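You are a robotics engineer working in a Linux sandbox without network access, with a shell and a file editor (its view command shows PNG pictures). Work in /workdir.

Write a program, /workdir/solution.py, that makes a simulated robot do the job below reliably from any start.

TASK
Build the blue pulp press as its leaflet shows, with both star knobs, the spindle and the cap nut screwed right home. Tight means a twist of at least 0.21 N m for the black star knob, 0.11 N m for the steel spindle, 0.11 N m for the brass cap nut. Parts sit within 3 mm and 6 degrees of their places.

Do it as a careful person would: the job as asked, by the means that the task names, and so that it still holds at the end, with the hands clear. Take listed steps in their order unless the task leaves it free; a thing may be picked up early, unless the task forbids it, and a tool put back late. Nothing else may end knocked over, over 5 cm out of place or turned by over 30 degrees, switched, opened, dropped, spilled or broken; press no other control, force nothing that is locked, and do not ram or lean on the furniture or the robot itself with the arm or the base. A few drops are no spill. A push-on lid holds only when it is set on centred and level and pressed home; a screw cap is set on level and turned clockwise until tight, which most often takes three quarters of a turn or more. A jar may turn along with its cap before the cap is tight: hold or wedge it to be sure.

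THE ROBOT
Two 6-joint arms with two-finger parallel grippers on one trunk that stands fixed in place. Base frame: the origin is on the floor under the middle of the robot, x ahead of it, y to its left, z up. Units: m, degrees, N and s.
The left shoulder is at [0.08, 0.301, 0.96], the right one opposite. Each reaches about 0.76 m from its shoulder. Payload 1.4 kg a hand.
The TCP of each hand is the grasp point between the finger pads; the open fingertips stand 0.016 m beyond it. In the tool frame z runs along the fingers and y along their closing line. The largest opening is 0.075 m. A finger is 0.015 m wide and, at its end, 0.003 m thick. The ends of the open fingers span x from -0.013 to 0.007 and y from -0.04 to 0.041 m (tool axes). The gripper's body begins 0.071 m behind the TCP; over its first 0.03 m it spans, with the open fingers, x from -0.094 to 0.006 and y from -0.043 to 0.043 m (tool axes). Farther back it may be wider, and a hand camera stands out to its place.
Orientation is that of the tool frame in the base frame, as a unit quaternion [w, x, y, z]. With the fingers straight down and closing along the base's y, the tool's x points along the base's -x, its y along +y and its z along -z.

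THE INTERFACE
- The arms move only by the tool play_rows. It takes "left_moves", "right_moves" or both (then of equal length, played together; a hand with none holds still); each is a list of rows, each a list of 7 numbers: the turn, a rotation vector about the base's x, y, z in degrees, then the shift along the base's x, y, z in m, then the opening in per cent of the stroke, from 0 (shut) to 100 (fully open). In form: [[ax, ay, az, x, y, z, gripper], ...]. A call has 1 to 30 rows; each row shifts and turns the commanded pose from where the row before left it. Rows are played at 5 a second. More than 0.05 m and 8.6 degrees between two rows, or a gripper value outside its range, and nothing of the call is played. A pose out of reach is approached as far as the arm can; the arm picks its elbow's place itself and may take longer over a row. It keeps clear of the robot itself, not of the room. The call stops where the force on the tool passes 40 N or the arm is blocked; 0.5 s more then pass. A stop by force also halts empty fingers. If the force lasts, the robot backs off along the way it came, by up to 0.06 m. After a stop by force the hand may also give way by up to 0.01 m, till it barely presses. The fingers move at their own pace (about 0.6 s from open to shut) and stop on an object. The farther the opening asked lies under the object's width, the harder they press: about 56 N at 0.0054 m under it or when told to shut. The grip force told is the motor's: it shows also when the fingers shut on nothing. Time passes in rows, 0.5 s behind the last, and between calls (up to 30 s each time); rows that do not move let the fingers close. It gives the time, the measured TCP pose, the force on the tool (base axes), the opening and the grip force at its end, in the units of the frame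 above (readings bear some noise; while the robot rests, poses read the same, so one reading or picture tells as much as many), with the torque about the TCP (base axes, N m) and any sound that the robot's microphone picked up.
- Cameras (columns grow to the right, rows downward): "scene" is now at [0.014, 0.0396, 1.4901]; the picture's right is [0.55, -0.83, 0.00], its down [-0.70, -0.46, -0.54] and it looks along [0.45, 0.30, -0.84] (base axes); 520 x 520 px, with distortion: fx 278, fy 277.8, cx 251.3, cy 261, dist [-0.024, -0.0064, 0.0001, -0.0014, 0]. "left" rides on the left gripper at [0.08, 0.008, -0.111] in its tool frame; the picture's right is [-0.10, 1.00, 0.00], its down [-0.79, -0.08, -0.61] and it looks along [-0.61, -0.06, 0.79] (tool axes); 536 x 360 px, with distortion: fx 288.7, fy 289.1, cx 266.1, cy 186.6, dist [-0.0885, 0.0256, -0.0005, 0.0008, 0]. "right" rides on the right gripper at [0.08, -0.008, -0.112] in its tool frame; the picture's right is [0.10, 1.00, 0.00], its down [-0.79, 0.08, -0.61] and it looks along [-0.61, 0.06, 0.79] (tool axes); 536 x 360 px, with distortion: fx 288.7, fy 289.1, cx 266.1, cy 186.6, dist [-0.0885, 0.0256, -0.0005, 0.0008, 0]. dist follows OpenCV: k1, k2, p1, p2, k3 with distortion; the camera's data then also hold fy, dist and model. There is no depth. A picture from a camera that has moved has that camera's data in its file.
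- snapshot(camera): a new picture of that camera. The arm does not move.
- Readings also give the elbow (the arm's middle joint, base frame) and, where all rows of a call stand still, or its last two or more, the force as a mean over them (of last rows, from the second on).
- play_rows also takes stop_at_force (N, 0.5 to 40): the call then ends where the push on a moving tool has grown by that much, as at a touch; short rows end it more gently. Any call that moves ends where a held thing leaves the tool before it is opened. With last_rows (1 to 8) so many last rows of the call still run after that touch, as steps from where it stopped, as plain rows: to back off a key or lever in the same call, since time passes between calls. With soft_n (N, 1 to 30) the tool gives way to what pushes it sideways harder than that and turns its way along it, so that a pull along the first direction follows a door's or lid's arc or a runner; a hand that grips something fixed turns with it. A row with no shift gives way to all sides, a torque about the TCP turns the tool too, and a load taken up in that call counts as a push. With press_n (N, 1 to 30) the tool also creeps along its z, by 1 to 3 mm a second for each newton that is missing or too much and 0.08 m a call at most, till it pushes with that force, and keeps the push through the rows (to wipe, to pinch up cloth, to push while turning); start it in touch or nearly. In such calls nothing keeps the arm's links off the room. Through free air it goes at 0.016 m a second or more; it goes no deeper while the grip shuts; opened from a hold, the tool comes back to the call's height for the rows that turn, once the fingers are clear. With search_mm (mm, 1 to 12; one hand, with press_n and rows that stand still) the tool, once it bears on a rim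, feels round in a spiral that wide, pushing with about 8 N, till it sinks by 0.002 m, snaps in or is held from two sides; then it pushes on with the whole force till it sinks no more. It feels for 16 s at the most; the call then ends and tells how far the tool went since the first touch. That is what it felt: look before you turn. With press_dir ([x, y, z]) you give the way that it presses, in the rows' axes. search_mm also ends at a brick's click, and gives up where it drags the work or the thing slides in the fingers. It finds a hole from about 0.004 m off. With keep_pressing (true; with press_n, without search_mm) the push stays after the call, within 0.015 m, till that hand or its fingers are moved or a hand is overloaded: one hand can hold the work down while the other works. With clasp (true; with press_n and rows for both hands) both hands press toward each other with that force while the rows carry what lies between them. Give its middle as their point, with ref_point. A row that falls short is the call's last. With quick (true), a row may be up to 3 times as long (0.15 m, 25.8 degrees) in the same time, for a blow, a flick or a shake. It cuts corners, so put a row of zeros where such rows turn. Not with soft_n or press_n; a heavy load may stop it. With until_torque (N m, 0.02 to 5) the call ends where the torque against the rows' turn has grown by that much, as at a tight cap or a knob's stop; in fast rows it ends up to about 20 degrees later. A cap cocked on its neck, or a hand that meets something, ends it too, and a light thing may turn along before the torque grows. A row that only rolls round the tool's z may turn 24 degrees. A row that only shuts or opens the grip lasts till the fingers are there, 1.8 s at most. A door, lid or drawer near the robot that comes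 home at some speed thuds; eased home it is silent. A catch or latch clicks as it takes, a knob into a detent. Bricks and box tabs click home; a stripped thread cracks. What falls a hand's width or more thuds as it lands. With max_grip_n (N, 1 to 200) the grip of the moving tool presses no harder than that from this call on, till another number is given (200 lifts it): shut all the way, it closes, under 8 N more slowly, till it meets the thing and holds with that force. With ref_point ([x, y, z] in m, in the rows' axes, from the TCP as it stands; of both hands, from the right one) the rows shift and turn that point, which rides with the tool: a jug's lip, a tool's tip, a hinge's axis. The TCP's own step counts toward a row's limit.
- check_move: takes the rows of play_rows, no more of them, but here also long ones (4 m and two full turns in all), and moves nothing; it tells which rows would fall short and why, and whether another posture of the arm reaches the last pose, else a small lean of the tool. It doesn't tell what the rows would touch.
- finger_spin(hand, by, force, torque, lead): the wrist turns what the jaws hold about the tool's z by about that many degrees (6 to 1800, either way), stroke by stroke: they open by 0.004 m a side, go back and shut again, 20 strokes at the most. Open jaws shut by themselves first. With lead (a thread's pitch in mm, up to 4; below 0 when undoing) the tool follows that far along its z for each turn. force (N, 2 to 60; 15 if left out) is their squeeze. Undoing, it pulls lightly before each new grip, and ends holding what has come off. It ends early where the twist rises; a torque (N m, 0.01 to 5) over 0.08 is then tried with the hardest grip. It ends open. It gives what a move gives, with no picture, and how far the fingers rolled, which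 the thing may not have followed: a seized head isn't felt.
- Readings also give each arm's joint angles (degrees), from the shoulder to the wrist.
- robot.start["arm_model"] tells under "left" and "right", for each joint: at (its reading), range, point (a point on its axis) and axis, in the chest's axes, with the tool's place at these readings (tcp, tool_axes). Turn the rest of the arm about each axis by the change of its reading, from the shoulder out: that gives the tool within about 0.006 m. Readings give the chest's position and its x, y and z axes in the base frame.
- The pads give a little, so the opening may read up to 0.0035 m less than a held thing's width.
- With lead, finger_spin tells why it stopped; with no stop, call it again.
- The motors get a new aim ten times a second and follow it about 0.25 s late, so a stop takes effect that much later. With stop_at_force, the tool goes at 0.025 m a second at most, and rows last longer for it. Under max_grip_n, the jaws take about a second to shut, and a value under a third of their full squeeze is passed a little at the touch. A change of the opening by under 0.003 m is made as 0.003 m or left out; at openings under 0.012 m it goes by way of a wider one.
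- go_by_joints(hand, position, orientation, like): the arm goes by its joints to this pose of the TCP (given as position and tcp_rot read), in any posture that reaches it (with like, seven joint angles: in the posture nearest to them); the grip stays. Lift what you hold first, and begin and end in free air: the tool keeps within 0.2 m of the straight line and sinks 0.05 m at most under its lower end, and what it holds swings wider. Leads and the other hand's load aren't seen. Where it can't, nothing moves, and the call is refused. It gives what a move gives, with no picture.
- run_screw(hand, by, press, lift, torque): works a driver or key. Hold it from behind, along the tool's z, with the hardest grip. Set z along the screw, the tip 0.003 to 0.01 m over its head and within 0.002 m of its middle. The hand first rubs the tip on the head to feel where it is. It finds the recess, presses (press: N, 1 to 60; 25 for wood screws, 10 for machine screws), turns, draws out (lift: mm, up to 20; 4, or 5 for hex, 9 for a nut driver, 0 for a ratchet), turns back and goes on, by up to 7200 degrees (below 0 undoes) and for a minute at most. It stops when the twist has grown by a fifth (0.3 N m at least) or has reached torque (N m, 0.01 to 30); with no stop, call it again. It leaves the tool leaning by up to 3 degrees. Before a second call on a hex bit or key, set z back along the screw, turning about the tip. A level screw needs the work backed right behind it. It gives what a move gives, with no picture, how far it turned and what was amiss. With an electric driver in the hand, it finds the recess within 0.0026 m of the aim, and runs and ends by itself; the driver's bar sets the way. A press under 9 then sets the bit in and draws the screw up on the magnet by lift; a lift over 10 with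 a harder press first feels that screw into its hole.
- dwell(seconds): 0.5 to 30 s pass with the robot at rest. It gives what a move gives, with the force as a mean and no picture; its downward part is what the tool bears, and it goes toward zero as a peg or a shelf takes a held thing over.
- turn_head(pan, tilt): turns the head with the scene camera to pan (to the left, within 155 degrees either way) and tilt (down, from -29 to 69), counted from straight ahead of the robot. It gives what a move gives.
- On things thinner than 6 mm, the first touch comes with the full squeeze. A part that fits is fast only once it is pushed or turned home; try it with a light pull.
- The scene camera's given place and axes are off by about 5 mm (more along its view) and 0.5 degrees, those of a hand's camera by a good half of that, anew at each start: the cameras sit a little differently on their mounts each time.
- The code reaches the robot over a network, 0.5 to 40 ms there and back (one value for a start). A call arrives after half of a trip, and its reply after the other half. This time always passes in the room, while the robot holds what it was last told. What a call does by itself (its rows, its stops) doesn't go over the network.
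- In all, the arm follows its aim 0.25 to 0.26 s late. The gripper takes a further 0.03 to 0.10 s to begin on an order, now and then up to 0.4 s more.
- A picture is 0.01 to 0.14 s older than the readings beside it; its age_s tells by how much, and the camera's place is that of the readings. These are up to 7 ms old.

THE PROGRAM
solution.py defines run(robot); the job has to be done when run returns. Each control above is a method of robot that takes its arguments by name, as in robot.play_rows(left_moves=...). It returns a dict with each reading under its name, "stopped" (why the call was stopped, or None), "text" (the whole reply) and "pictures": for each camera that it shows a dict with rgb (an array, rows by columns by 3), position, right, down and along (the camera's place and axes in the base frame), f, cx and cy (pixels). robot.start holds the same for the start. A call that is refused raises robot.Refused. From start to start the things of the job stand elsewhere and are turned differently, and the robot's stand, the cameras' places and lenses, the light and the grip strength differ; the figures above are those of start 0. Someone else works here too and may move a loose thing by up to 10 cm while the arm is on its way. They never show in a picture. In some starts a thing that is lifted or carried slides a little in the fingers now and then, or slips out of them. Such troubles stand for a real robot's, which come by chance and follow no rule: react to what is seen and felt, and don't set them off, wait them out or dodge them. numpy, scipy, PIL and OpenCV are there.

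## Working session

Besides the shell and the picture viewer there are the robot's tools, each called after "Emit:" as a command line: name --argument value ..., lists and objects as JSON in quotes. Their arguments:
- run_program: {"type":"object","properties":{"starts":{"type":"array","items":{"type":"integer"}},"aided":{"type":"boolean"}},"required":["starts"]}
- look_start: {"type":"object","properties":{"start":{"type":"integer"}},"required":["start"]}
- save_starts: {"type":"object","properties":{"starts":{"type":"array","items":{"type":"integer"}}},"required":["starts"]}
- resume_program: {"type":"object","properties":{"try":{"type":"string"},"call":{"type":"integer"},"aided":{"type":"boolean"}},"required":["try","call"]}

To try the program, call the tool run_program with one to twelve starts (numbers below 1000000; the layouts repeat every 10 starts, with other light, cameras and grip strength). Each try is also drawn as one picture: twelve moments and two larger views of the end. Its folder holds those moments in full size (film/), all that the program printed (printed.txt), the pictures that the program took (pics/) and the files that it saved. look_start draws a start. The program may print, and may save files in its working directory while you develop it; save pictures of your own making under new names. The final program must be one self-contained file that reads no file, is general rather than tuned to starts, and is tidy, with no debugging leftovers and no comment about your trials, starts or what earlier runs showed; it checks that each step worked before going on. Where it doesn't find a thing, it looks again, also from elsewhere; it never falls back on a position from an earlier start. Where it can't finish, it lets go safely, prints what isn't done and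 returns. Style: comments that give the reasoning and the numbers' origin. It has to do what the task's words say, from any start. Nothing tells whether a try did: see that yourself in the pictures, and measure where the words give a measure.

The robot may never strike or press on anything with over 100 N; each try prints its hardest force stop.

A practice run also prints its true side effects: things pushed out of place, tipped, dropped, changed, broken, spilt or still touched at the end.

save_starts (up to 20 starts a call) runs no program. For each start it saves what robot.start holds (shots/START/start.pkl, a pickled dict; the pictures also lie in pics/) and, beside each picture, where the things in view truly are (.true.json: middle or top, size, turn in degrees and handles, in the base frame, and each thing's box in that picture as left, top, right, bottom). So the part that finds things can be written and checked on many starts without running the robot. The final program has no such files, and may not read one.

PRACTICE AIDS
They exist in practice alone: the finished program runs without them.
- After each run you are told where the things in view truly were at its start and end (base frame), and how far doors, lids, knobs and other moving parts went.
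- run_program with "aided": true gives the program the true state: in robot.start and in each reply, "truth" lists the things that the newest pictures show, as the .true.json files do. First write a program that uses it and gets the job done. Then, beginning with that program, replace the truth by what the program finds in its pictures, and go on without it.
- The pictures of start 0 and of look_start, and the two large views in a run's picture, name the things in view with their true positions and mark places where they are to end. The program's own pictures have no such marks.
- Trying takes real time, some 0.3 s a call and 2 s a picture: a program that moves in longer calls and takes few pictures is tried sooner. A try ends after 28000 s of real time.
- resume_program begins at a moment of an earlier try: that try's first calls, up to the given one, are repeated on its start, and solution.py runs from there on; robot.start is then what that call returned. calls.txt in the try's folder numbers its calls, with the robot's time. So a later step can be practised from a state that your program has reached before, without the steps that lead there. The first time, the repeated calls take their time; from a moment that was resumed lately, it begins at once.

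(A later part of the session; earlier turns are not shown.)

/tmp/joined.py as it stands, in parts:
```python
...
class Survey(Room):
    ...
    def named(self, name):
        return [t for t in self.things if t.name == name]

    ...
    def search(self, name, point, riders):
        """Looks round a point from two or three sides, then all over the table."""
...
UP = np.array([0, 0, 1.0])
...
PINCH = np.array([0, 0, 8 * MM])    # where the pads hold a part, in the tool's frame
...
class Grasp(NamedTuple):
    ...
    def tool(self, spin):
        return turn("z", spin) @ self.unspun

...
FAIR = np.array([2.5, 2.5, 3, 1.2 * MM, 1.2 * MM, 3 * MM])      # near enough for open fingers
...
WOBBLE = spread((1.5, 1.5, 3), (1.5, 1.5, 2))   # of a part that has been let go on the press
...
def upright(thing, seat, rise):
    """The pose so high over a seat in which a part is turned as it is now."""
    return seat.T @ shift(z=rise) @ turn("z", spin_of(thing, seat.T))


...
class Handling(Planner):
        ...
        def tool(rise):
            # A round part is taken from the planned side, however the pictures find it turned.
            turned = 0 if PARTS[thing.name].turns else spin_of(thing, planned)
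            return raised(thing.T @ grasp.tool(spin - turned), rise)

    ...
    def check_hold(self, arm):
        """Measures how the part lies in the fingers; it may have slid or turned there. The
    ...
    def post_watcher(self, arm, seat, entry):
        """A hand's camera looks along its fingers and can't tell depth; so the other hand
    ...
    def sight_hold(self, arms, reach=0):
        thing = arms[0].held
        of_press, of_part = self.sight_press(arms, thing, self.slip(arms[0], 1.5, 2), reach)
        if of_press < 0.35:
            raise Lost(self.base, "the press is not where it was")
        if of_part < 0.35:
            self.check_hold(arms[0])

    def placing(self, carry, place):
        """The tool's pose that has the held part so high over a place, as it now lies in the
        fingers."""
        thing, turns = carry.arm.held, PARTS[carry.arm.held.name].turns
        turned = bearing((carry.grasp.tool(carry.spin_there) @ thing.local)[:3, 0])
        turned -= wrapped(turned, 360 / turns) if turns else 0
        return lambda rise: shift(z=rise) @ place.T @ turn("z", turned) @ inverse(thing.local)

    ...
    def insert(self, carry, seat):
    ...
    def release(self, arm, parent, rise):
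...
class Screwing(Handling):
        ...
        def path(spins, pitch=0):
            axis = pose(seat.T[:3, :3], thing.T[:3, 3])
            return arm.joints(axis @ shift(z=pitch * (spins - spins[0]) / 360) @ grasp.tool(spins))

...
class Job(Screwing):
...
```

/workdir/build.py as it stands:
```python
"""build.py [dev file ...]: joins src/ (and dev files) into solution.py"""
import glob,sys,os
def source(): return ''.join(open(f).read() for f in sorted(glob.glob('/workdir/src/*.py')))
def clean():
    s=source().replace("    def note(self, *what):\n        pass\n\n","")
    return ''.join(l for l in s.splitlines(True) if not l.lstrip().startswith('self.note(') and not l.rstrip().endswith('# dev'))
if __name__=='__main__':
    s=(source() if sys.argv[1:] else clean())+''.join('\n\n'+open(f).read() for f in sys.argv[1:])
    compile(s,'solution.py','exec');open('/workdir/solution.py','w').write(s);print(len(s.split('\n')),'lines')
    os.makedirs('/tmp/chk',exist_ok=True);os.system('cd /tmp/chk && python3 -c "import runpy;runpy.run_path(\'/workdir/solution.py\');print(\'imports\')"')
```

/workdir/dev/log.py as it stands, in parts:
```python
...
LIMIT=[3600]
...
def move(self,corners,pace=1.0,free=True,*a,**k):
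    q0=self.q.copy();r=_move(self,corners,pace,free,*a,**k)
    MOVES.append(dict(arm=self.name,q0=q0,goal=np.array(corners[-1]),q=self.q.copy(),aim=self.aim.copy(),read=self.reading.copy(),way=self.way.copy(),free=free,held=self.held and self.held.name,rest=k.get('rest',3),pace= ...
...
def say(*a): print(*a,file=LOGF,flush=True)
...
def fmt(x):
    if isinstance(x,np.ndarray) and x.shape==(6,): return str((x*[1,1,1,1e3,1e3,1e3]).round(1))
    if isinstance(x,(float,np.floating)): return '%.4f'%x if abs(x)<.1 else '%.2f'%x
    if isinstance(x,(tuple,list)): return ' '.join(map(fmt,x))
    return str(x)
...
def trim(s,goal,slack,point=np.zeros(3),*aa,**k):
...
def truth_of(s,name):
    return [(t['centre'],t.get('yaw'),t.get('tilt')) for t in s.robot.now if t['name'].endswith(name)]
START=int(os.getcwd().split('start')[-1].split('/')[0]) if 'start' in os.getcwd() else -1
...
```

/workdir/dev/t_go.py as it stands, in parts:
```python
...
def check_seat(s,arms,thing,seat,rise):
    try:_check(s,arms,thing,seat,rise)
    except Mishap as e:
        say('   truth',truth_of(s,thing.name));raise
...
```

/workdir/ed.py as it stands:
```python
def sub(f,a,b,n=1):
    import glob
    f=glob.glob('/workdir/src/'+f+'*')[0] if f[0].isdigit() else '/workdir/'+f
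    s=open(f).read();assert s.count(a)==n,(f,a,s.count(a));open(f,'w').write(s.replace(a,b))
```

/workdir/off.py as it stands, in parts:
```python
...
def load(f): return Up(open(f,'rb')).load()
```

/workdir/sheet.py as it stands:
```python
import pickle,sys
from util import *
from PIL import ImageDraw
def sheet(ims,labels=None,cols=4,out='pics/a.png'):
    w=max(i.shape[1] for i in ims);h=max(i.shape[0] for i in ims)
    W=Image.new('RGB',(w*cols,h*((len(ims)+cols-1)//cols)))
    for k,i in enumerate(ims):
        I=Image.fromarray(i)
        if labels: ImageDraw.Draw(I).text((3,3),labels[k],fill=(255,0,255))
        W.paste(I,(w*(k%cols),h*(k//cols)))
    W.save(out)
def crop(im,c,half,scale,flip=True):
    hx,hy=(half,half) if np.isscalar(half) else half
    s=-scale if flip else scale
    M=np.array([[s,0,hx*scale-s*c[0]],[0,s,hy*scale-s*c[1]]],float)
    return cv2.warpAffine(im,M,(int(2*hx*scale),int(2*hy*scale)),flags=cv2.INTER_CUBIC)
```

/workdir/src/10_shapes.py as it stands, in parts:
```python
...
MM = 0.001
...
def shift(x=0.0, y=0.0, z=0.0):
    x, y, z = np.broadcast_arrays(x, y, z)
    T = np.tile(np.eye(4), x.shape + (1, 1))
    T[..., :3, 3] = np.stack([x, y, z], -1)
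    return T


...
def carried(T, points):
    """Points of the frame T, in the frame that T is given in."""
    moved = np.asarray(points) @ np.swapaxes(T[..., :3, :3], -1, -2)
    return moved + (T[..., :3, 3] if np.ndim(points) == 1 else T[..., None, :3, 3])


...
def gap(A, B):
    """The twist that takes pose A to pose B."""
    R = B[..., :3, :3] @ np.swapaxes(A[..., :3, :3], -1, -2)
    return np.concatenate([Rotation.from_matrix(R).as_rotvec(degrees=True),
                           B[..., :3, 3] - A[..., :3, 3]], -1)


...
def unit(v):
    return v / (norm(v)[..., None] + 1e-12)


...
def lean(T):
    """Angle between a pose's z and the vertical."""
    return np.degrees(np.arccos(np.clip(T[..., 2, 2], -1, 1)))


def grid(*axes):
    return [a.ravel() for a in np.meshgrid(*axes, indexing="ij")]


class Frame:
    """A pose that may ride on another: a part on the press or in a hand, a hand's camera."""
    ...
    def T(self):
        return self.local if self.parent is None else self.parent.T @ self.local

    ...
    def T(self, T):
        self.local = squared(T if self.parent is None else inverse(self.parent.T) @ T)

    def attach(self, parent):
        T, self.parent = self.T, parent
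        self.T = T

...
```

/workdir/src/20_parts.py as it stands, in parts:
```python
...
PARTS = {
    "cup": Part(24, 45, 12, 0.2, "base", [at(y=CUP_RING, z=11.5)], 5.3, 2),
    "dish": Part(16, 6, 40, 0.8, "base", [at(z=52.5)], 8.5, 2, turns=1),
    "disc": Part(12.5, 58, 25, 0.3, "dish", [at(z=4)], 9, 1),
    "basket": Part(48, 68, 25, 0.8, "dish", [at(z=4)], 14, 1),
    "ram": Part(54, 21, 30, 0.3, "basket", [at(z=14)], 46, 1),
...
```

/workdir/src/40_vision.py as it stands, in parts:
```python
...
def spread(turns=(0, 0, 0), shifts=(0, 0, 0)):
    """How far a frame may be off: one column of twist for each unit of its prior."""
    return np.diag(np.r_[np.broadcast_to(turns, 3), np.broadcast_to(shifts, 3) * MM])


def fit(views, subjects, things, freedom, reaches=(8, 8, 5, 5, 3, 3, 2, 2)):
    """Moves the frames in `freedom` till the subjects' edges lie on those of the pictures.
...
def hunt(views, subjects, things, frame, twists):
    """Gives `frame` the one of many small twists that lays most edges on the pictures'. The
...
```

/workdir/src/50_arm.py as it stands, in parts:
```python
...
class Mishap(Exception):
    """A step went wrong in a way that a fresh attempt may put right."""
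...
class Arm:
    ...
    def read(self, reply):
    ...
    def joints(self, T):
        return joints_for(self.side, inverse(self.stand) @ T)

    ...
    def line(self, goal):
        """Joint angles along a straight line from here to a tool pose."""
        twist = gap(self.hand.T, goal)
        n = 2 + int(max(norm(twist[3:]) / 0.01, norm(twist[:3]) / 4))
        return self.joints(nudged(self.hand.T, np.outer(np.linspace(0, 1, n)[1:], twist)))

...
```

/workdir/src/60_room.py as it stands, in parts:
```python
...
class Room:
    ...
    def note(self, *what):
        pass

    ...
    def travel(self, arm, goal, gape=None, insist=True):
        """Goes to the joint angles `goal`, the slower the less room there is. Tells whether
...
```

View /tmp/a.png

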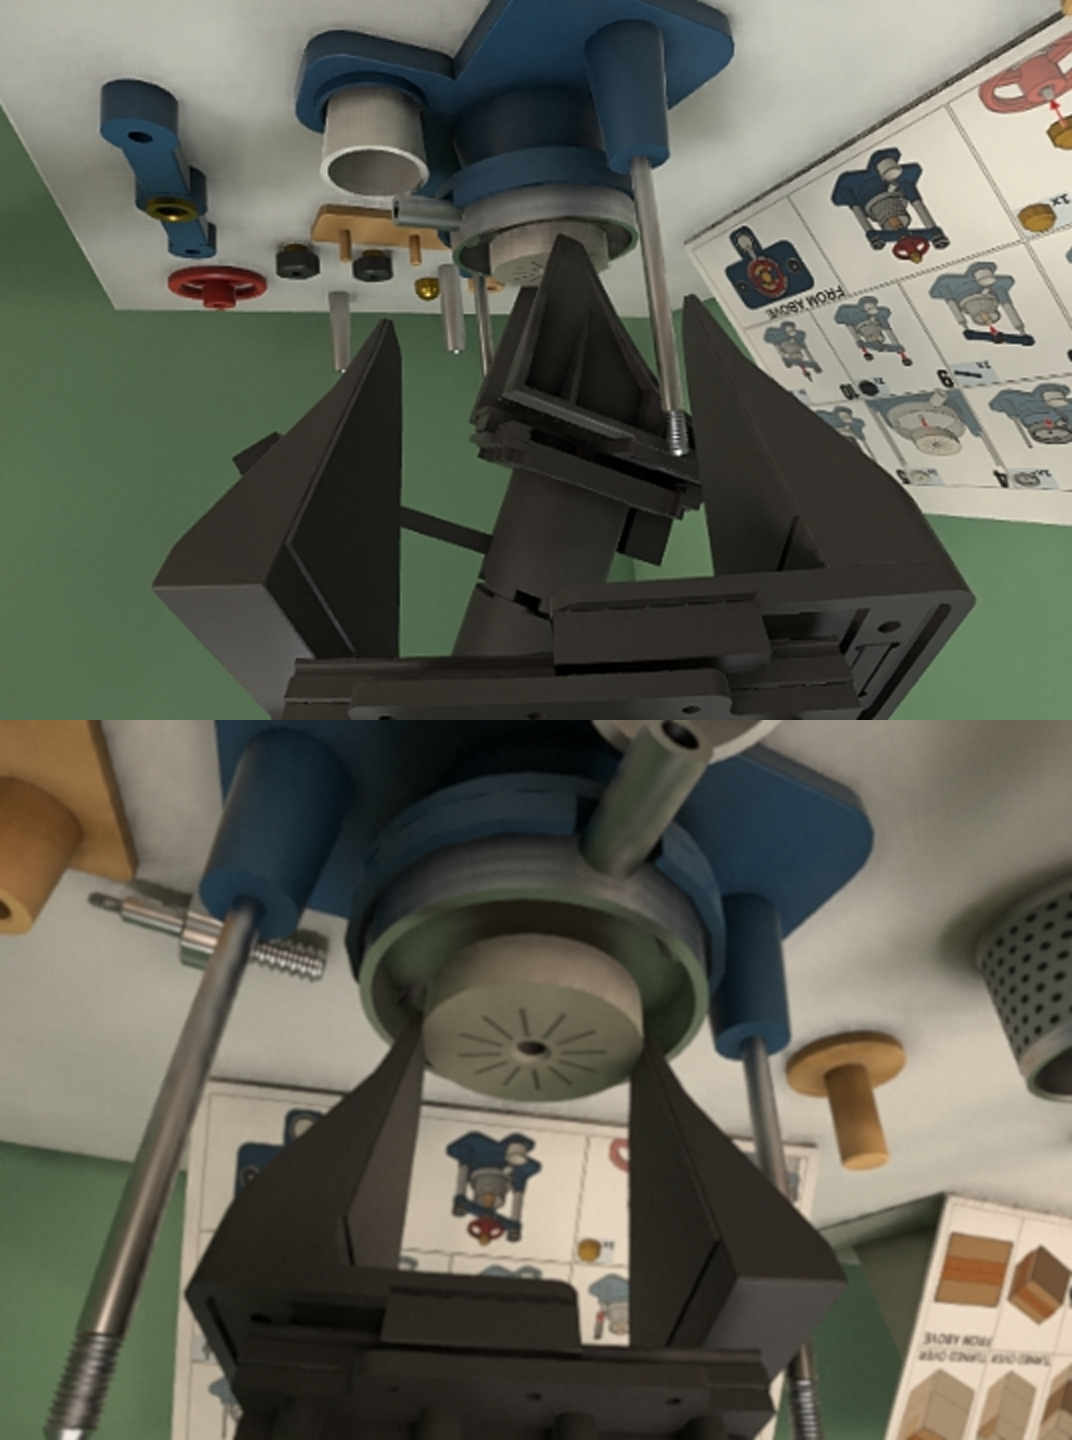

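```bash
cd /workdir && python3 - <<'E'
from ed import sub
sub('80','''        """A part that was lost over its seat may well have slid down its guide. If so, about
        half of its edges or more show there; if not, a third at the most."""
''','''        """A part that was lost over its seat may well have slid down its guide, or be perched
        on it. If so, about half of its edges or more show there; if not, a third at the most."""
''')
sub('80','''            fits.append((found[thing] * (in_view[thing] > 15), thing.T))
        found, thing.T = max(fits, key=lambda option: option[0])
        self.note("at seat", views, [thing], [f for f, _ in fits], gap(seat.T, thing.T))
        return found > 0.42
''','''            fits.append((found[thing] * (in_view[thing] > 15), thing.T))
        if thing.name in PERCHERS:
            fits += self.perches(views, thing, seat)
        found, thing.T = max(fits, key=lambda option: option[0])
        self.note("at seat", views, [thing], [f for f, _ in fits], gap(seat.T, thing.T))
        return found > 0.42

    def perches(self, views, thing, seat):
        """Fits of a part that has missed its guide: it lies off centre, and slopes to or from
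        the middle. Among so many poses, chance finds 0.15 more of the edges than at the seat."""
        x, y = grid(*[np.arange(-13.5, 14, 1.5) * MM] * 2)
        aside, entry = np.c_[x, y, 0 * x], PARTS[thing.name].entry * MM
        starts, fits = [upright(thing, seat, entry - sunk * MM) for sunk in (0, 2.5, 5)], []
        for thing.T, slope in itertools.product(starts, range(-16, 17, 8)):
            hunt(views, [thing], self.things, thing, np.c_[slope * unit(np.cross(UP, aside)), aside])
            found, in_view, _ = fit(views, [thing], self.things, {thing: spread(3, 1.5)},
                                    (4, 3, 3, 2, 2))
            fits.append((found[thing] * (in_view[thing] > 15) - 0.15, thing.T))
        return fits
''')
sub('80','''SPUN = dict(''','''PERCHERS = ("cup", "dish", "disc", "basket", "ram")     # broad enough to rest beside their seats
SPUN = dict(''')
E
cat > /tmp/fp.py <<'E'
import sys;sys.path.insert(0,'/workdir')
from off import *
import re
class K(Handling):
    def __init__(s):pass
for d in sys.argv[1:]:
    L=open(d+'/dev.txt').read().split('\n');last=None;sets={}
    for l in L:
        m=re.search(r'sight #(\d+)',l)
        if m:last=int(m[1])
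        m=re.search(r'\] set (\w+)',l)
        if m:sets[m[1]]=last
    out=[]
    for prev,name in (('cup','dish'),('dish','disc'),('disc','basket'),('basket','ram'),('cup','cup'),('dish','dish'),('disc','disc'),('basket','basket'),('ram','ram')):
        D=load(d+'/my/%03d.pkl'%sets[prev]);k=K();k.things=D['things'];V=D['views']
        t=k.named(name)[0];base=k.named('base')[0];seat=Frame(PARTS[name].seats[0],k.named(PARTS[name].host)[0])
        t.attach(base);t.T=seat.T
        f0=fit(V,[t],k.things,{t:WOBBLE},(4,3,2,2))[0][t]
        t0=time.time();F=k.perches(V,t,seat);f,T=max(F,key=lambda o:o[0])
        out.append('%s%s %.2f/%.2f'%('+' if prev==name else '-',name,f0,f+.15))
    print(d[-3:],' '.join(out),round(time.time()-t0,1),flush=True)
E
(timeout 280 python3 /tmp/fp.py runs/032_start16[0-4] > /tmp/m1.txt 2>&1 & timeout 280 python3 /tmp/fp.py runs/032_start16[5-9] > /tmp/m2.txt 2>&1; wait); cat /tmp/m1.txt /tmp/m2.txt
```

```text
160 -dish 0.25/0.31 -disc 0.12/0.41 -basket 0.18/0.33 -ram 0.11/0.36 +cup 0.79/0.79 +dish 0.82/0.82 +disc 0.91/0.91 +basket 0.74/0.47 +ram 0.75/0.45 1.2
161 -dish 0.21/0.34 -disc 0.24/0.43 -basket 0.15/0.33 -ram 0.27/0.46 +cup 0.83/0.83 +dish 0.83/0.52 +disc 0.92/0.88 +basket 0.71/0.38 +ram 0.71/0.35 1.2
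162 -dish 0.19/0.32 -disc 0.25/0.47 -basket 0.12/0.23 -ram 0.19/0.38 +cup 0.80/0.80 +dish 0.78/0.41 +disc 0.83/0.83 +basket 0.59/0.30 +ram 0.67/0.30 1.2
163 -dish 0.13/0.28 -disc 0.29/0.53 -basket 0.19/0.28 -ram 0.17/0.42 +cup 0.83/0.83 +dish 0.78/0.40 +disc 0.87/0.87 +basket 0.72/0.35 +ram 0.69/0.33 1.3
164 -dish 0.18/0.33 -disc 0.24/0.43 -basket 0.14/0.28 -ram 0.17/0.45 +cup 0.77/0.77 +dish 0.75/0.50 +disc 0.88/0.87 +basket 0.74/0.37 +ram 0.67/0.37 1.2
165 -dish 0.20/0.38 -disc 0.14/0.47 -basket 0.23/0.35 -ram 0.11/0.39 +cup 0.80/0.80 +dish 0.77/0.42 +disc 0.89/0.89 +basket 0.71/0.35 +ram 0.74/0.38 1.2
166 -dish 0.32/0.32 -disc 0.16/0.40 -basket 0.21/0.35 -ram 0.21/0.45 +cup 0.77/0.78 +dish 0.83/0.83 +disc 0.90/0.89 +basket 0.69/0.37 +ram 0.63/0.39 1.2
167 -dish 0.22/0.32 -disc 0.27/0.46 -basket 0.23/0.29 -ram 0.25/0.37 +cup 0.75/0.76 +dish 0.76/0.58 +disc 0.89/0.88 +basket 0.68/0.37 +ram 0.79/0.40 1.3
168 -dish 0.20/0.36 -disc 0.25/0.47 -basket 0.14/0.33 -ram 0.21/0.46 +cup 0.81/0.81 +dish 0.75/0.62 +disc 0.86/0.88 +basket 0.66/0.45 +ram 0.69/0.26 1.2
169 -dish 0.15/0.39 -disc 0.11/0.36 -basket 0.21/0.34 -ram 0.23/0.36 +cup 0.79/0.79 +dish 0.80/0.58 +disc 0.89/0.88 +basket 0.70/0.36 +ram 0.81/0.37 1.3
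```

```bash
cd /workdir && cat > dev/t_perch.py <<'E'
PERCH={160:dict(disc=[(6,0),(0,7),(-7,-3)]),161:dict(disc=[(0,-7),(-7,0),(9,4)]),163:dict(disc=[(5,5),(-5,5),(3,-9)]),
       164:dict(cup=[(7,0),(0,-7)],dish=[(7,0)]),165:dict(cup=[(-6,4)],dish=[(0,6),(-6,0)]),
       166:dict(basket=[(6,0),(0,8)],ram=[(-6,0)]),167:dict(basket=[(-6,-3)],ram=[(6,0),(0,-6)])}
_insert=Handling.insert
def insert(s,carry,seat):
    arm,thing=carry.arm,carry.arm.held;todo=PERCH.get(START,{}).get(thing.name)
    if not todo:return _insert(s,carry,seat)
    dx,dy=todo.pop(0);part,tool=PARTS[thing.name],s.placing(carry,seat);entry=part.entry*MM
    s.travel(arm,arm.joints(tool(entry+.03)));arm.move(arm.line(tool(entry+.014)),.3)
    s.check_hold(arm);arms=s.post_watcher(arm,seat,entry);s.sight_hold(arms,6)
    goal=shift(dx*MM,dy*MM)@tool(entry+2*MM);arm.move(arm.line(goal),.15);arm.trim(goal,FAIR*[1,1,1,1,1,.5],PINCH,5)
    say('MISPLACED',thing.name,dx,dy,fmt(gap(seat.T,thing.T)))
    s.release(arm,s.base,np.clip(entry+.03,.04,.07));s.check_seat(arms,thing,seat,0)
    say('ACCEPTED',truth_of(s,thing.name))
    if todo: raise Mishap('again')
Handling.insert=insert
_fas=Handling.find_at_seat
def fas(s,thing,seat):
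    r=_fas(s,thing,seat);say('   truth',truth_of(s,thing.name),truth_of(s,'base'),'believed',carried(thing.T,thing.shape.centre).round(3).tolist(),lean(thing.T).round(),'seat',seat.T[:3,3].round(3).tolist(),r);return r
Handling.find_at_seat=fas
_persevere=Job.persevere
Job.persevere=lambda s,step,thing,seat,tries:_persevere(s,step,thing,seat,min(tries,7))
LATE=('pillar','yoke','knob','spindle','wheel','nut')
SKIP={n:LATE+(('cup',) if 'cup' not in p else ('disc',))+(('basket','ram') if 'ram' not in p else ()) for n,p in PERCH.items()}
STRESS={};LIMIT[0]=1350
E
python3 build.py dev/log.py dev/t_go.py dev/t_perch.py
```

```text
imports
3130 lines
```

Emit:
run_program --starts '[160,161,163,164,165,166,167]' --aided true

```text
start 160: the program ran to its end; ended at 640 s after 333 calls; force stops 0; side effects: none; picture: runs/038_start160/film.png
truly, at the start (base frame, m): white drip cup middle [0.15, 0.497, 0.756], turned 153.0 degrees; steel juice dish middle [0.208, 0.415, 0.751], turned -49.0 degrees; white drain disc middle [0.268, 0.284, 0.747], turned -45.0 degrees; steel press basket middle [0.422, 0.522, 0.77], turned -129.0 degrees; wooden ram middle [0.294, 0.58, 0.77], turned 126.0 degrees; steel pillar middle [0.435, 0.216, 0.78], turned 61.0 degrees; steel pillar middle [0.475, 0.473, 0.78], turned -34.0 degrees; blue yoke middle [0.39, 0.174, 0.751], turned 125.0 degrees; red hand wheel middle [0.521, 0.064, 0.752], turned -29.0 degrees; black star knob middle [0.639, 0.194, 0.75], turned 64.0 degrees; black star knob middle [0.547, 0.185, 0.75], turned -79.0 degrees; steel spindle middle [0.571, 0.36, 0.755], turned 88.0 degrees; brass cap nut middle [0.647, 0.305, 0.75], turned 17.0 degrees; yellow bottle middle [0.102, 0.611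, 0.78], turned -44.0 degrees; orange bottle middle [0.051, 0.56, 0.78], turned -58.0 degrees; pink bottle middle [0.153, 0.662, 0.78], turned -30.0 degrees
truly, at the end (base frame, m): white drip cup middle [0.15, 0.497, 0.756], turned 153.0 degrees; steel juice dish middle [0.4, 0.371, 0.803], turned -44.0 degrees; white drain disc middle [0.329, 0.507, 0.747], turned 50.0 degrees; steel press basket middle [0.422, 0.522, 0.77], turned -129.0 degrees; wooden ram middle [0.294, 0.58, 0.77], turned 126.0 degrees; steel pillar middle [0.435, 0.216, 0.78], turned 61.0 degrees; steel pillar middle [0.475, 0.473, 0.78], turned -34.0 degrees; blue yoke middle [0.39, 0.174, 0.751], turned 125.0 degrees; red hand wheel middle [0.521, 0.064, 0.752], turned -29.0 degrees; black star knob middle [0.639, 0.194, 0.75], turned 64.0 degrees; black star knob middle [0.547, 0.185, 0.75], turned -79.0 degrees; steel spindle middle [0.571, 0.36, 0.755], turned 88.0 degrees; brass cap nut middle [0.647, 0.305, 0.75], turned 17.0 degrees; blue press base middle [0.389, 0.361, 0.828], turned -45.0 degrees
The disc is not where it was; trying again
The disc is not seen in its place; trying again
The disc is not seen in its place; trying again
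The left arm was hindered; trying again
The left arm was hindered; trying again
Not done: cup, disc, basket, ram, pillar, pillar, yoke, knob, knob, spindle, wheel, nut

start 161: the program ran to its end; ended at 623 s after 357 calls; force stops 0; side effects: none; picture: runs/038_start161/film.png
truly, at the start (base frame, m): white drip cup middle [0.524, 0.176, 0.756], turned -126.0 degrees; steel juice dish middle [0.348, 0.139, 0.751], turned -38.0 degrees; white drain disc middle [0.341, -0.029, 0.747], turned -80.0 degrees; steel press basket middle [0.488, 0.05, 0.77], turned -118.0 degrees; wooden ram middle [0.61, 0.119, 0.77], turned 91.0 degrees; steel pillar middle [0.632, -0.111, 0.78], turned 50.0 degrees; steel pillar middle [0.669, -0.431, 0.78], turned -2.0 degrees; blue yoke middle [0.32, -0.203, 0.751], turned 100.0 degrees; red hand wheel middle [0.376, -0.469, 0.752], turned -169.0 degrees; black star knob middle [0.388, -0.346, 0.75], turned -22.0 degrees; black star knob middle [0.617, -0.459, 0.75], turned -128.0 degrees; steel spindle middle [0.615, -0.276, 0.755], turned 53.0 degrees; brass cap nut middle [0.52, -0.344, 0.75], turned -54.0 degrees; green bottle middle [0.346, 0.324, 0.78], turned -110.0 degrees; purple bottle middle [0.418, 0.324, 0.78], turned -96.0 degrees; brown carton right bottom flap middle [0.368, 0.45, 0.744], turned to -0.0 degrees (shut 90.0, open 0.0)
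truly, at the end (base frame, m): white drip cup middle [0.524, 0.176, 0.756], turned -126.0 degrees; steel juice dish middle [0.496, -0.119, 0.803], turned -90.0 degrees; white drain disc middle [0.521, -0.118, 0.81], turned 33.0 degrees; steel press basket middle [0.488, 0.05, 0.77], turned -118.0 degrees; wooden ram middle [0.61, 0.119, 0.77], turned 91.0 degrees; steel pillar middle [0.632, -0.111, 0.78], turned 50.0 degrees; steel pillar middle [0.669, -0.431, 0.78], turned -2.0 degrees; blue yoke middle [0.32, -0.203, 0.751], turned 100.0 degrees; red hand wheel middle [0.376, -0.469, 0.752], turned -169.0 degrees; black star knob middle [0.388, -0.346, 0.75], turned -22.0 degrees; black star knob middle [0.617, -0.459, 0.75], turned -128.0 degrees; steel spindle middle [0.615, -0.276, 0.755], turned 53.0 degrees; brass cap nut middle [0.52, -0.344, 0.75], turned -54.0 degrees; green bottle middle [0.346, 0.324, 0.78], turned -110.0 degrees; orange bottle middle [0.382, 0.26, 0.78], turned -103.0 degrees; purple bottle middle [0.418, 0.324, 0.78], turned -96.0 degrees
truly, parts that move: brown carton right bottom flap turns from 90 (shut) to 0 (open) degrees: -0 at the start, -0 to -0 on the way, -0 at the end
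The disc is not seen in its place; trying again
The right arm stopped in row 6 (right hand): the held thing left the tool; the commanded pose is now the measured one; trying again
The disc is not seen in its place; trying again
The disc is not seen in its place; trying again
No hand gets at the disc; trying again
No hand gets at the disc; trying again
Not done: cup, disc, basket, ram, pillar, pillar, yoke, knob, knob, spindle, wheel, nut

start 163: the program ran to its end; ended at 771 s after 422 calls; force stops 0; side effects: none; picture: runs/038_start163/film.png
truly, at the start (base frame, m): white drip cup middle [0.509, 0.188, 0.756], turned -80.0 degrees; steel juice dish middle [0.394, 0.116, 0.751], turned -161.0 degrees; white drain disc middle [0.34, -0.103, 0.747], turned -6.0 degrees; steel press basket middle [0.524, 0.086, 0.77], turned -90.0 degrees; wooden ram middle [0.626, 0.243, 0.77], turned -139.0 degrees; steel pillar middle [0.349, -0.176, 0.78], turned -95.0 degrees; steel pillar middle [0.61, -0.304, 0.78], turned 170.0 degrees; blue yoke middle [0.353, -0.386, 0.751], turned -87.0 degrees; red hand wheel middle [0.661, -0.38, 0.752], turned -15.0 degrees; black star knob middle [0.412, -0.342, 0.75], turned -84.0 degrees; black star knob middle [0.497, -0.388, 0.75], turned -163.0 degrees; steel spindle middle [0.522, -0.238, 0.762], turned 27.0 degrees; brass cap nut middle [0.48, -0.458, 0.75], turned -127.0 degrees; green bottle middle [0.346, 0.374, 0.78], turned -110.0 degrees; orange bottle middle [0.382, 0.31, 0.78], turned -103.0 degrees; purple bottle middle [0.418, 0.374, 0.78], turned -96.0 degrees
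truly, at the end (base frame, m): white drip cup middle [0.509, 0.188, 0.756], turned -80.0 degrees; steel juice dish middle [0.496, -0.071, 0.803], turned -90.0 degrees; white drain disc middle [0.386, 0.032, 0.747], turned 0.0 degrees; steel press basket middle [0.524, 0.086, 0.77], turned -90.0 degrees; wooden ram middle [0.626, 0.243, 0.77], turned -139.0 degrees; steel pillar middle [0.349, -0.176, 0.78], turned -95.0 degrees; steel pillar middle [0.61, -0.304, 0.78], turned 170.0 degrees; blue yoke middle [0.353, -0.386, 0.751], turned -87.0 degrees; red hand wheel middle [0.661, -0.38, 0.752], turned -15.0 degrees; black star knob middle [0.412, -0.342, 0.75], turned -84.0 degrees; black star knob middle [0.497, -0.388, 0.75], turned -163.0 degrees; steel spindle middle [0.522, -0.238, 0.762], turned 27.0 degrees; brass cap nut middle [0.48, -0.458, 0.75], turned -127.0 degrees; green bottle middle [0.346, 0.374, 0.78], turned -110.0 degrees; orange bottle middle [0.382, 0.31, 0.78], turned -103.0 degrees; purple bottle middle [0.418, 0.374, 0.78], turned -96.0 degrees
The dish is not where it was; trying again
The fingers missed the dish; trying again
The disc is not seen in its place; trying again
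The disc is not seen in its place; trying again
The disc is not seen in its place; trying again
The right arm stopped in row 8 (right hand): the held thing left the tool; the commanded pose is now the measured one; trying again
Not done: cup, disc, basket, ram, pillar, pillar, yoke, knob, knob, spindle, wheel, nut

start 164: the program ran to its end; ended at 441 s after 252 calls; force stops 0; side effects: none; picture: runs/038_start164/film.png
truly, at the start (base frame, m): white drip cup middle [0.674, 0.211, 0.756], turned 176.0 degrees; steel juice dish middle [0.354, 0.253, 0.751], turned -7.0 degrees; white drain disc middle [0.393, 0.135, 0.747], turned -108.0 degrees; steel press basket middle [0.499, 0.167, 0.77], turned -115.0 degrees; wooden ram middle [0.623, 0.124, 0.77], turned -59.0 degrees; steel pillar middle [0.375, -0.267, 0.78], turned -172.0 degrees; steel pillar middle [0.54, -0.283, 0.78], turned 89.0 degrees; blue yoke middle [0.353, -0.122, 0.751], turned -93.0 degrees; red hand wheel middle [0.378, -0.354, 0.752], turned 112.0 degrees; black star knob middle [0.467, -0.241, 0.75], turned -179.0 degrees; steel spindle middle [0.628, -0.234, 0.755], turned 86.0 degrees; green bottle middle [0.346, 0.424, 0.78], turned -110.0 degrees; orange bottle middle [0.382, 0.36, 0.78], turned -103.0 degrees; purple bottle middle [0.418, 0.424, 0.78], turned -96.0 degrees; brown carton right bottom flap middle [0.368, 0.55, 0.744], turned to -0.0 degrees (shut 90.0, open 0.0); yellow bottle middle [0.454, 0.36, 0.78], turned -89.0 degrees
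truly, at the end (base frame, m): white drip cup middle [0.429, -0.019, 0.768], turned -152.0 degrees; steel juice dish middle [0.495, -0.02, 0.803], turned -90.0 degrees; white drain disc middle [0.393, 0.135, 0.747], turned -108.0 degrees; steel press basket middle [0.499, 0.167, 0.77], turned -115.0 degrees; wooden ram middle [0.623, 0.124, 0.77], turned -59.0 degrees; steel pillar middle [0.375, -0.267, 0.78], turned -172.0 degrees; steel pillar middle [0.54, -0.283, 0.78], turned 89.0 degrees; blue yoke middle [0.353, -0.122, 0.751], turned -93.0 degrees; red hand wheel middle [0.378, -0.354, 0.752], turned 112.0 degrees; black star knob middle [0.467, -0.241, 0.75], turned -179.0 degrees; black star knob middle [0.573, -0.385, 0.75], turned -144.0 degrees; steel spindle middle [0.628, -0.234, 0.755], turned 86.0 degrees; brass cap nut middle [0.634, -0.331, 0.75], turned -14.0 degrees; orange bottle middle [0.382, 0.36, 0.78], turned -103.0 degrees; green bottle middle [0.346, 0.424, 0.78], turned -110.0 degrees; purple bottle middle [0.418, 0.424, 0.78], turned -96.0 degrees
truly, parts that move: brown carton right bottom flap turns from 90 (shut) to 0 (open) degrees: -0 at the start, -0 to -0 on the way, -0 at the end
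Again; trying again
The cup sits askew; trying again
The dish is not where it was; trying again
Not done: disc, basket, ram, pillar, pillar, yoke, knob, knob, spindle, wheel, nut

start 165: the program ran to its end; ended at 496 s after 294 calls; force stops 0; side effects: none; picture: runs/038_start165/film.png
truly, at the start (base frame, m): white drip cup middle [0.451, 0.283, 0.756], turned 4.0 degrees; steel juice dish middle [0.402, 0.171, 0.751], turned 62.0 degrees; white drain disc middle [0.33, 0.027, 0.747], turned -89.0 degrees; steel press basket middle [0.582, 0.152, 0.77], turned -3.0 degrees; wooden ram middle [0.608, 0.273, 0.77], turned -44.0 degrees; steel pillar middle [0.402, -0.148, 0.78], turned -43.0 degrees; steel pillar middle [0.627, -0.054, 0.78], turned -95.0 degrees; blue yoke middle [0.335, -0.122, 0.751], turned -83.0 degrees; red hand wheel middle [0.369, -0.343, 0.752], turned -61.0 degrees; black star knob middle [0.458, -0.258, 0.75], turned 3.0 degrees; black star knob middle [0.53, -0.29, 0.75], turned 30.0 degrees; steel spindle middle [0.63, -0.213, 0.755], turned -85.0 degrees; brass cap nut middle [0.538, -0.375, 0.75], turned 37.0 degrees; wooden parts holder middle [0.505, -0.18, 0.763], turned -90.0 degrees; blue press base middle [0.481, -0.02, 0.828], turned -90.0 degrees; orange bottle middle [0.382, 0.36, 0.78], turned -103.0 degrees
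truly, at the end (base frame, m): white drip cup middle [0.429, -0.019, 0.768], turned -17.0 degrees; steel juice dish middle [0.495, -0.021, 0.803], turned -90.0 degrees; white drain disc middle [0.33, 0.027, 0.747], turned -89.0 degrees; steel press basket middle [0.582, 0.152, 0.77], turned -3.0 degrees; wooden ram middle [0.608, 0.273, 0.77], turned -44.0 degrees; steel pillar middle [0.402, -0.148, 0.78], turned -43.0 degrees; steel pillar middle [0.627, -0.054, 0.78], turned -95.0 degrees; blue yoke middle [0.335, -0.122, 0.751], turned -83.0 degrees; red hand wheel middle [0.369, -0.343, 0.752], turned -61.0 degrees; black star knob middle [0.458, -0.258, 0.75], turned 3.0 degrees; black star knob middle [0.53, -0.29, 0.75], turned 30.0 degrees; steel spindle middle [0.63, -0.213, 0.755], turned -85.0 degrees; brass cap nut middle [0.538, -0.375, 0.75], turned 37.0 degrees; orange bottle middle [0.382, 0.36, 0.78], turned -103.0 degrees; green bottle middle [0.346, 0.424, 0.78], turned -110.0 degrees; purple bottle middle [0.418, 0.424, 0.78], turned -96.0 degrees
The cup sits askew; trying again
Again; trying again
The dish sits askew; trying again
Not done: disc, basket, ram, pillar, pillar, yoke, knob, knob, spindle, wheel, nut

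start 166: the program ran to its end; ended at 513 s after 297 calls; force stops 0; side effects: none; picture: runs/038_start166/film.png
truly, at the start (base frame, m): white drip cup middle [0.401, 0.273, 0.756], turned -165.0 degrees; steel juice dish middle [0.397, 0.395, 0.751], turned 168.0 degrees; white drain disc middle [0.327, 0.187, 0.747], turned -89.0 degrees; steel press basket middle [0.511, 0.287, 0.77], turned -93.0 degrees; wooden ram middle [0.535, 0.427, 0.77], turned -176.0 degrees; steel pillar middle [0.647, 0.128, 0.78], turned -80.0 degrees; steel pillar middle [0.346, -0.144, 0.78], turned -25.0 degrees; blue yoke middle [0.346, 0.008, 0.751], turned -92.0 degrees; red hand wheel middle [0.6, -0.221, 0.752], turned -80.0 degrees; black star knob middle [0.403, -0.233, 0.75], turned 136.0 degrees; black star knob middle [0.566, -0.134, 0.75], turned -120.0 degrees; steel spindle middle [0.635, -0.06, 0.755], turned 172.0 degrees; brass cap nut middle [0.642, -0.129, 0.75], turned 169.0 degrees; blue press base middle [0.481, 0.13, 0.828], turned -90.0 degrees; wooden parts holder middle [0.463, -0.041, 0.763], turned -81.0 degrees; orange bottle middle [0.382, 0.51, 0.78], turned -103.0 degrees
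truly, at the end (base frame, m): white drip cup middle [0.401, 0.273, 0.756], turned -165.0 degrees; steel juice dish middle [0.497, 0.129, 0.803], turned -88.0 degrees; steel press basket middle [0.511, 0.129, 0.826], turned -110.0 degrees; wooden ram middle [0.511, 0.129, 0.84], turned 137.0 degrees; steel pillar middle [0.647, 0.128, 0.78], turned -80.0 degrees; steel pillar middle [0.346, -0.144, 0.78], turned -25.0 degrees; blue yoke middle [0.346, 0.008, 0.751], turned -92.0 degrees; red hand wheel middle [0.6, -0.221, 0.752], turned -80.0 degrees; black star knob middle [0.403, -0.233, 0.75], turned 136.0 degrees; black star knob middle [0.566, -0.134, 0.75], turned -120.0 degrees; steel spindle middle [0.635, -0.06, 0.755], turned 172.0 degrees; brass cap nut middle [0.642, -0.129, 0.75], turned 169.0 degrees
Again; trying again
Not done: cup, pillar, pillar, yoke, knob, knob, spindle, wheel, nut

start 167: the program ran to its end; ended at 494 s after 286 calls; force stops 0; side effects: none; picture: runs/038_start167/film.png
truly, at the start (base frame, m): white drip cup middle [0.656, 0.257, 0.756], turned 130.0 degrees; steel juice dish middle [0.338, 0.242, 0.751], turned -132.0 degrees; white drain disc middle [0.345, 0.086, 0.747], turned -115.0 degrees; steel press basket middle [0.476, 0.185, 0.77], turned -167.0 degrees; wooden ram middle [0.512, 0.308, 0.77], turned 81.0 degrees; steel pillar middle [0.503, -0.17, 0.78], turned 39.0 degrees; steel pillar middle [0.597, 0.052, 0.78], turned -100.0 degrees; blue yoke middle [0.329, -0.063, 0.751], turned -91.0 degrees; red hand wheel middle [0.364, -0.28, 0.752], turned -97.0 degrees; black star knob middle [0.468, -0.343, 0.75], turned -132.0 degrees; black star knob middle [0.488, -0.278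, 0.75], turned -18.0 degrees; steel spindle middle [0.608, -0.123, 0.755], turned -104.0 degrees; brass cap nut middle [0.485, -0.216, 0.75], turned 117.0 degrees; blue press base middle [0.481, 0.03, 0.828], turned -90.0 degrees; wooden parts holder middle [0.505, -0.13, 0.763], turned -90.0 degrees; orange bottle middle [0.382, 0.41, 0.78], turned -103.0 degrees
truly, at the end (base frame, m): white drip cup middle [0.656, 0.257, 0.756], turned 130.0 degrees; steel juice dish middle [0.495, 0.03, 0.803], turned -89.0 degrees; steel press basket middle [0.509, 0.031, 0.826], turned -133.0 degrees; wooden ram middle [0.51, 0.031, 0.84], turned 10.0 degrees; steel pillar middle [0.503, -0.17, 0.78], turned 39.0 degrees; steel pillar middle [0.597, 0.052, 0.78], turned -100.0 degrees; blue yoke middle [0.329, -0.063, 0.751], turned -91.0 degrees; red hand wheel middle [0.364, -0.28, 0.752], turned -97.0 degrees; black star knob middle [0.468, -0.343, 0.75], turned -132.0 degrees; black star knob middle [0.488, -0.278, 0.75], turned -18.0 degrees; steel spindle middle [0.608, -0.123, 0.755], turned -104.0 degrees; brass cap nut middle [0.485, -0.216, 0.75], turned 117.0 degrees; orange bottle middle [0.382, 0.41, 0.78], turned -103.0 degrees; green bottle middle [0.346, 0.474, 0.78], turned -110.0 degrees; yellow bottle middle [0.454, 0.41, 0.78], turned -89.0 degrees; purple bottle middle [0.418, 0.474, 0.78], turned -96.0 degrees
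The ram is not where it was; trying again
Again; trying again
Not done: cup, pillar, pillar, yoke, knob, knob, spindle, wheel, nut
```

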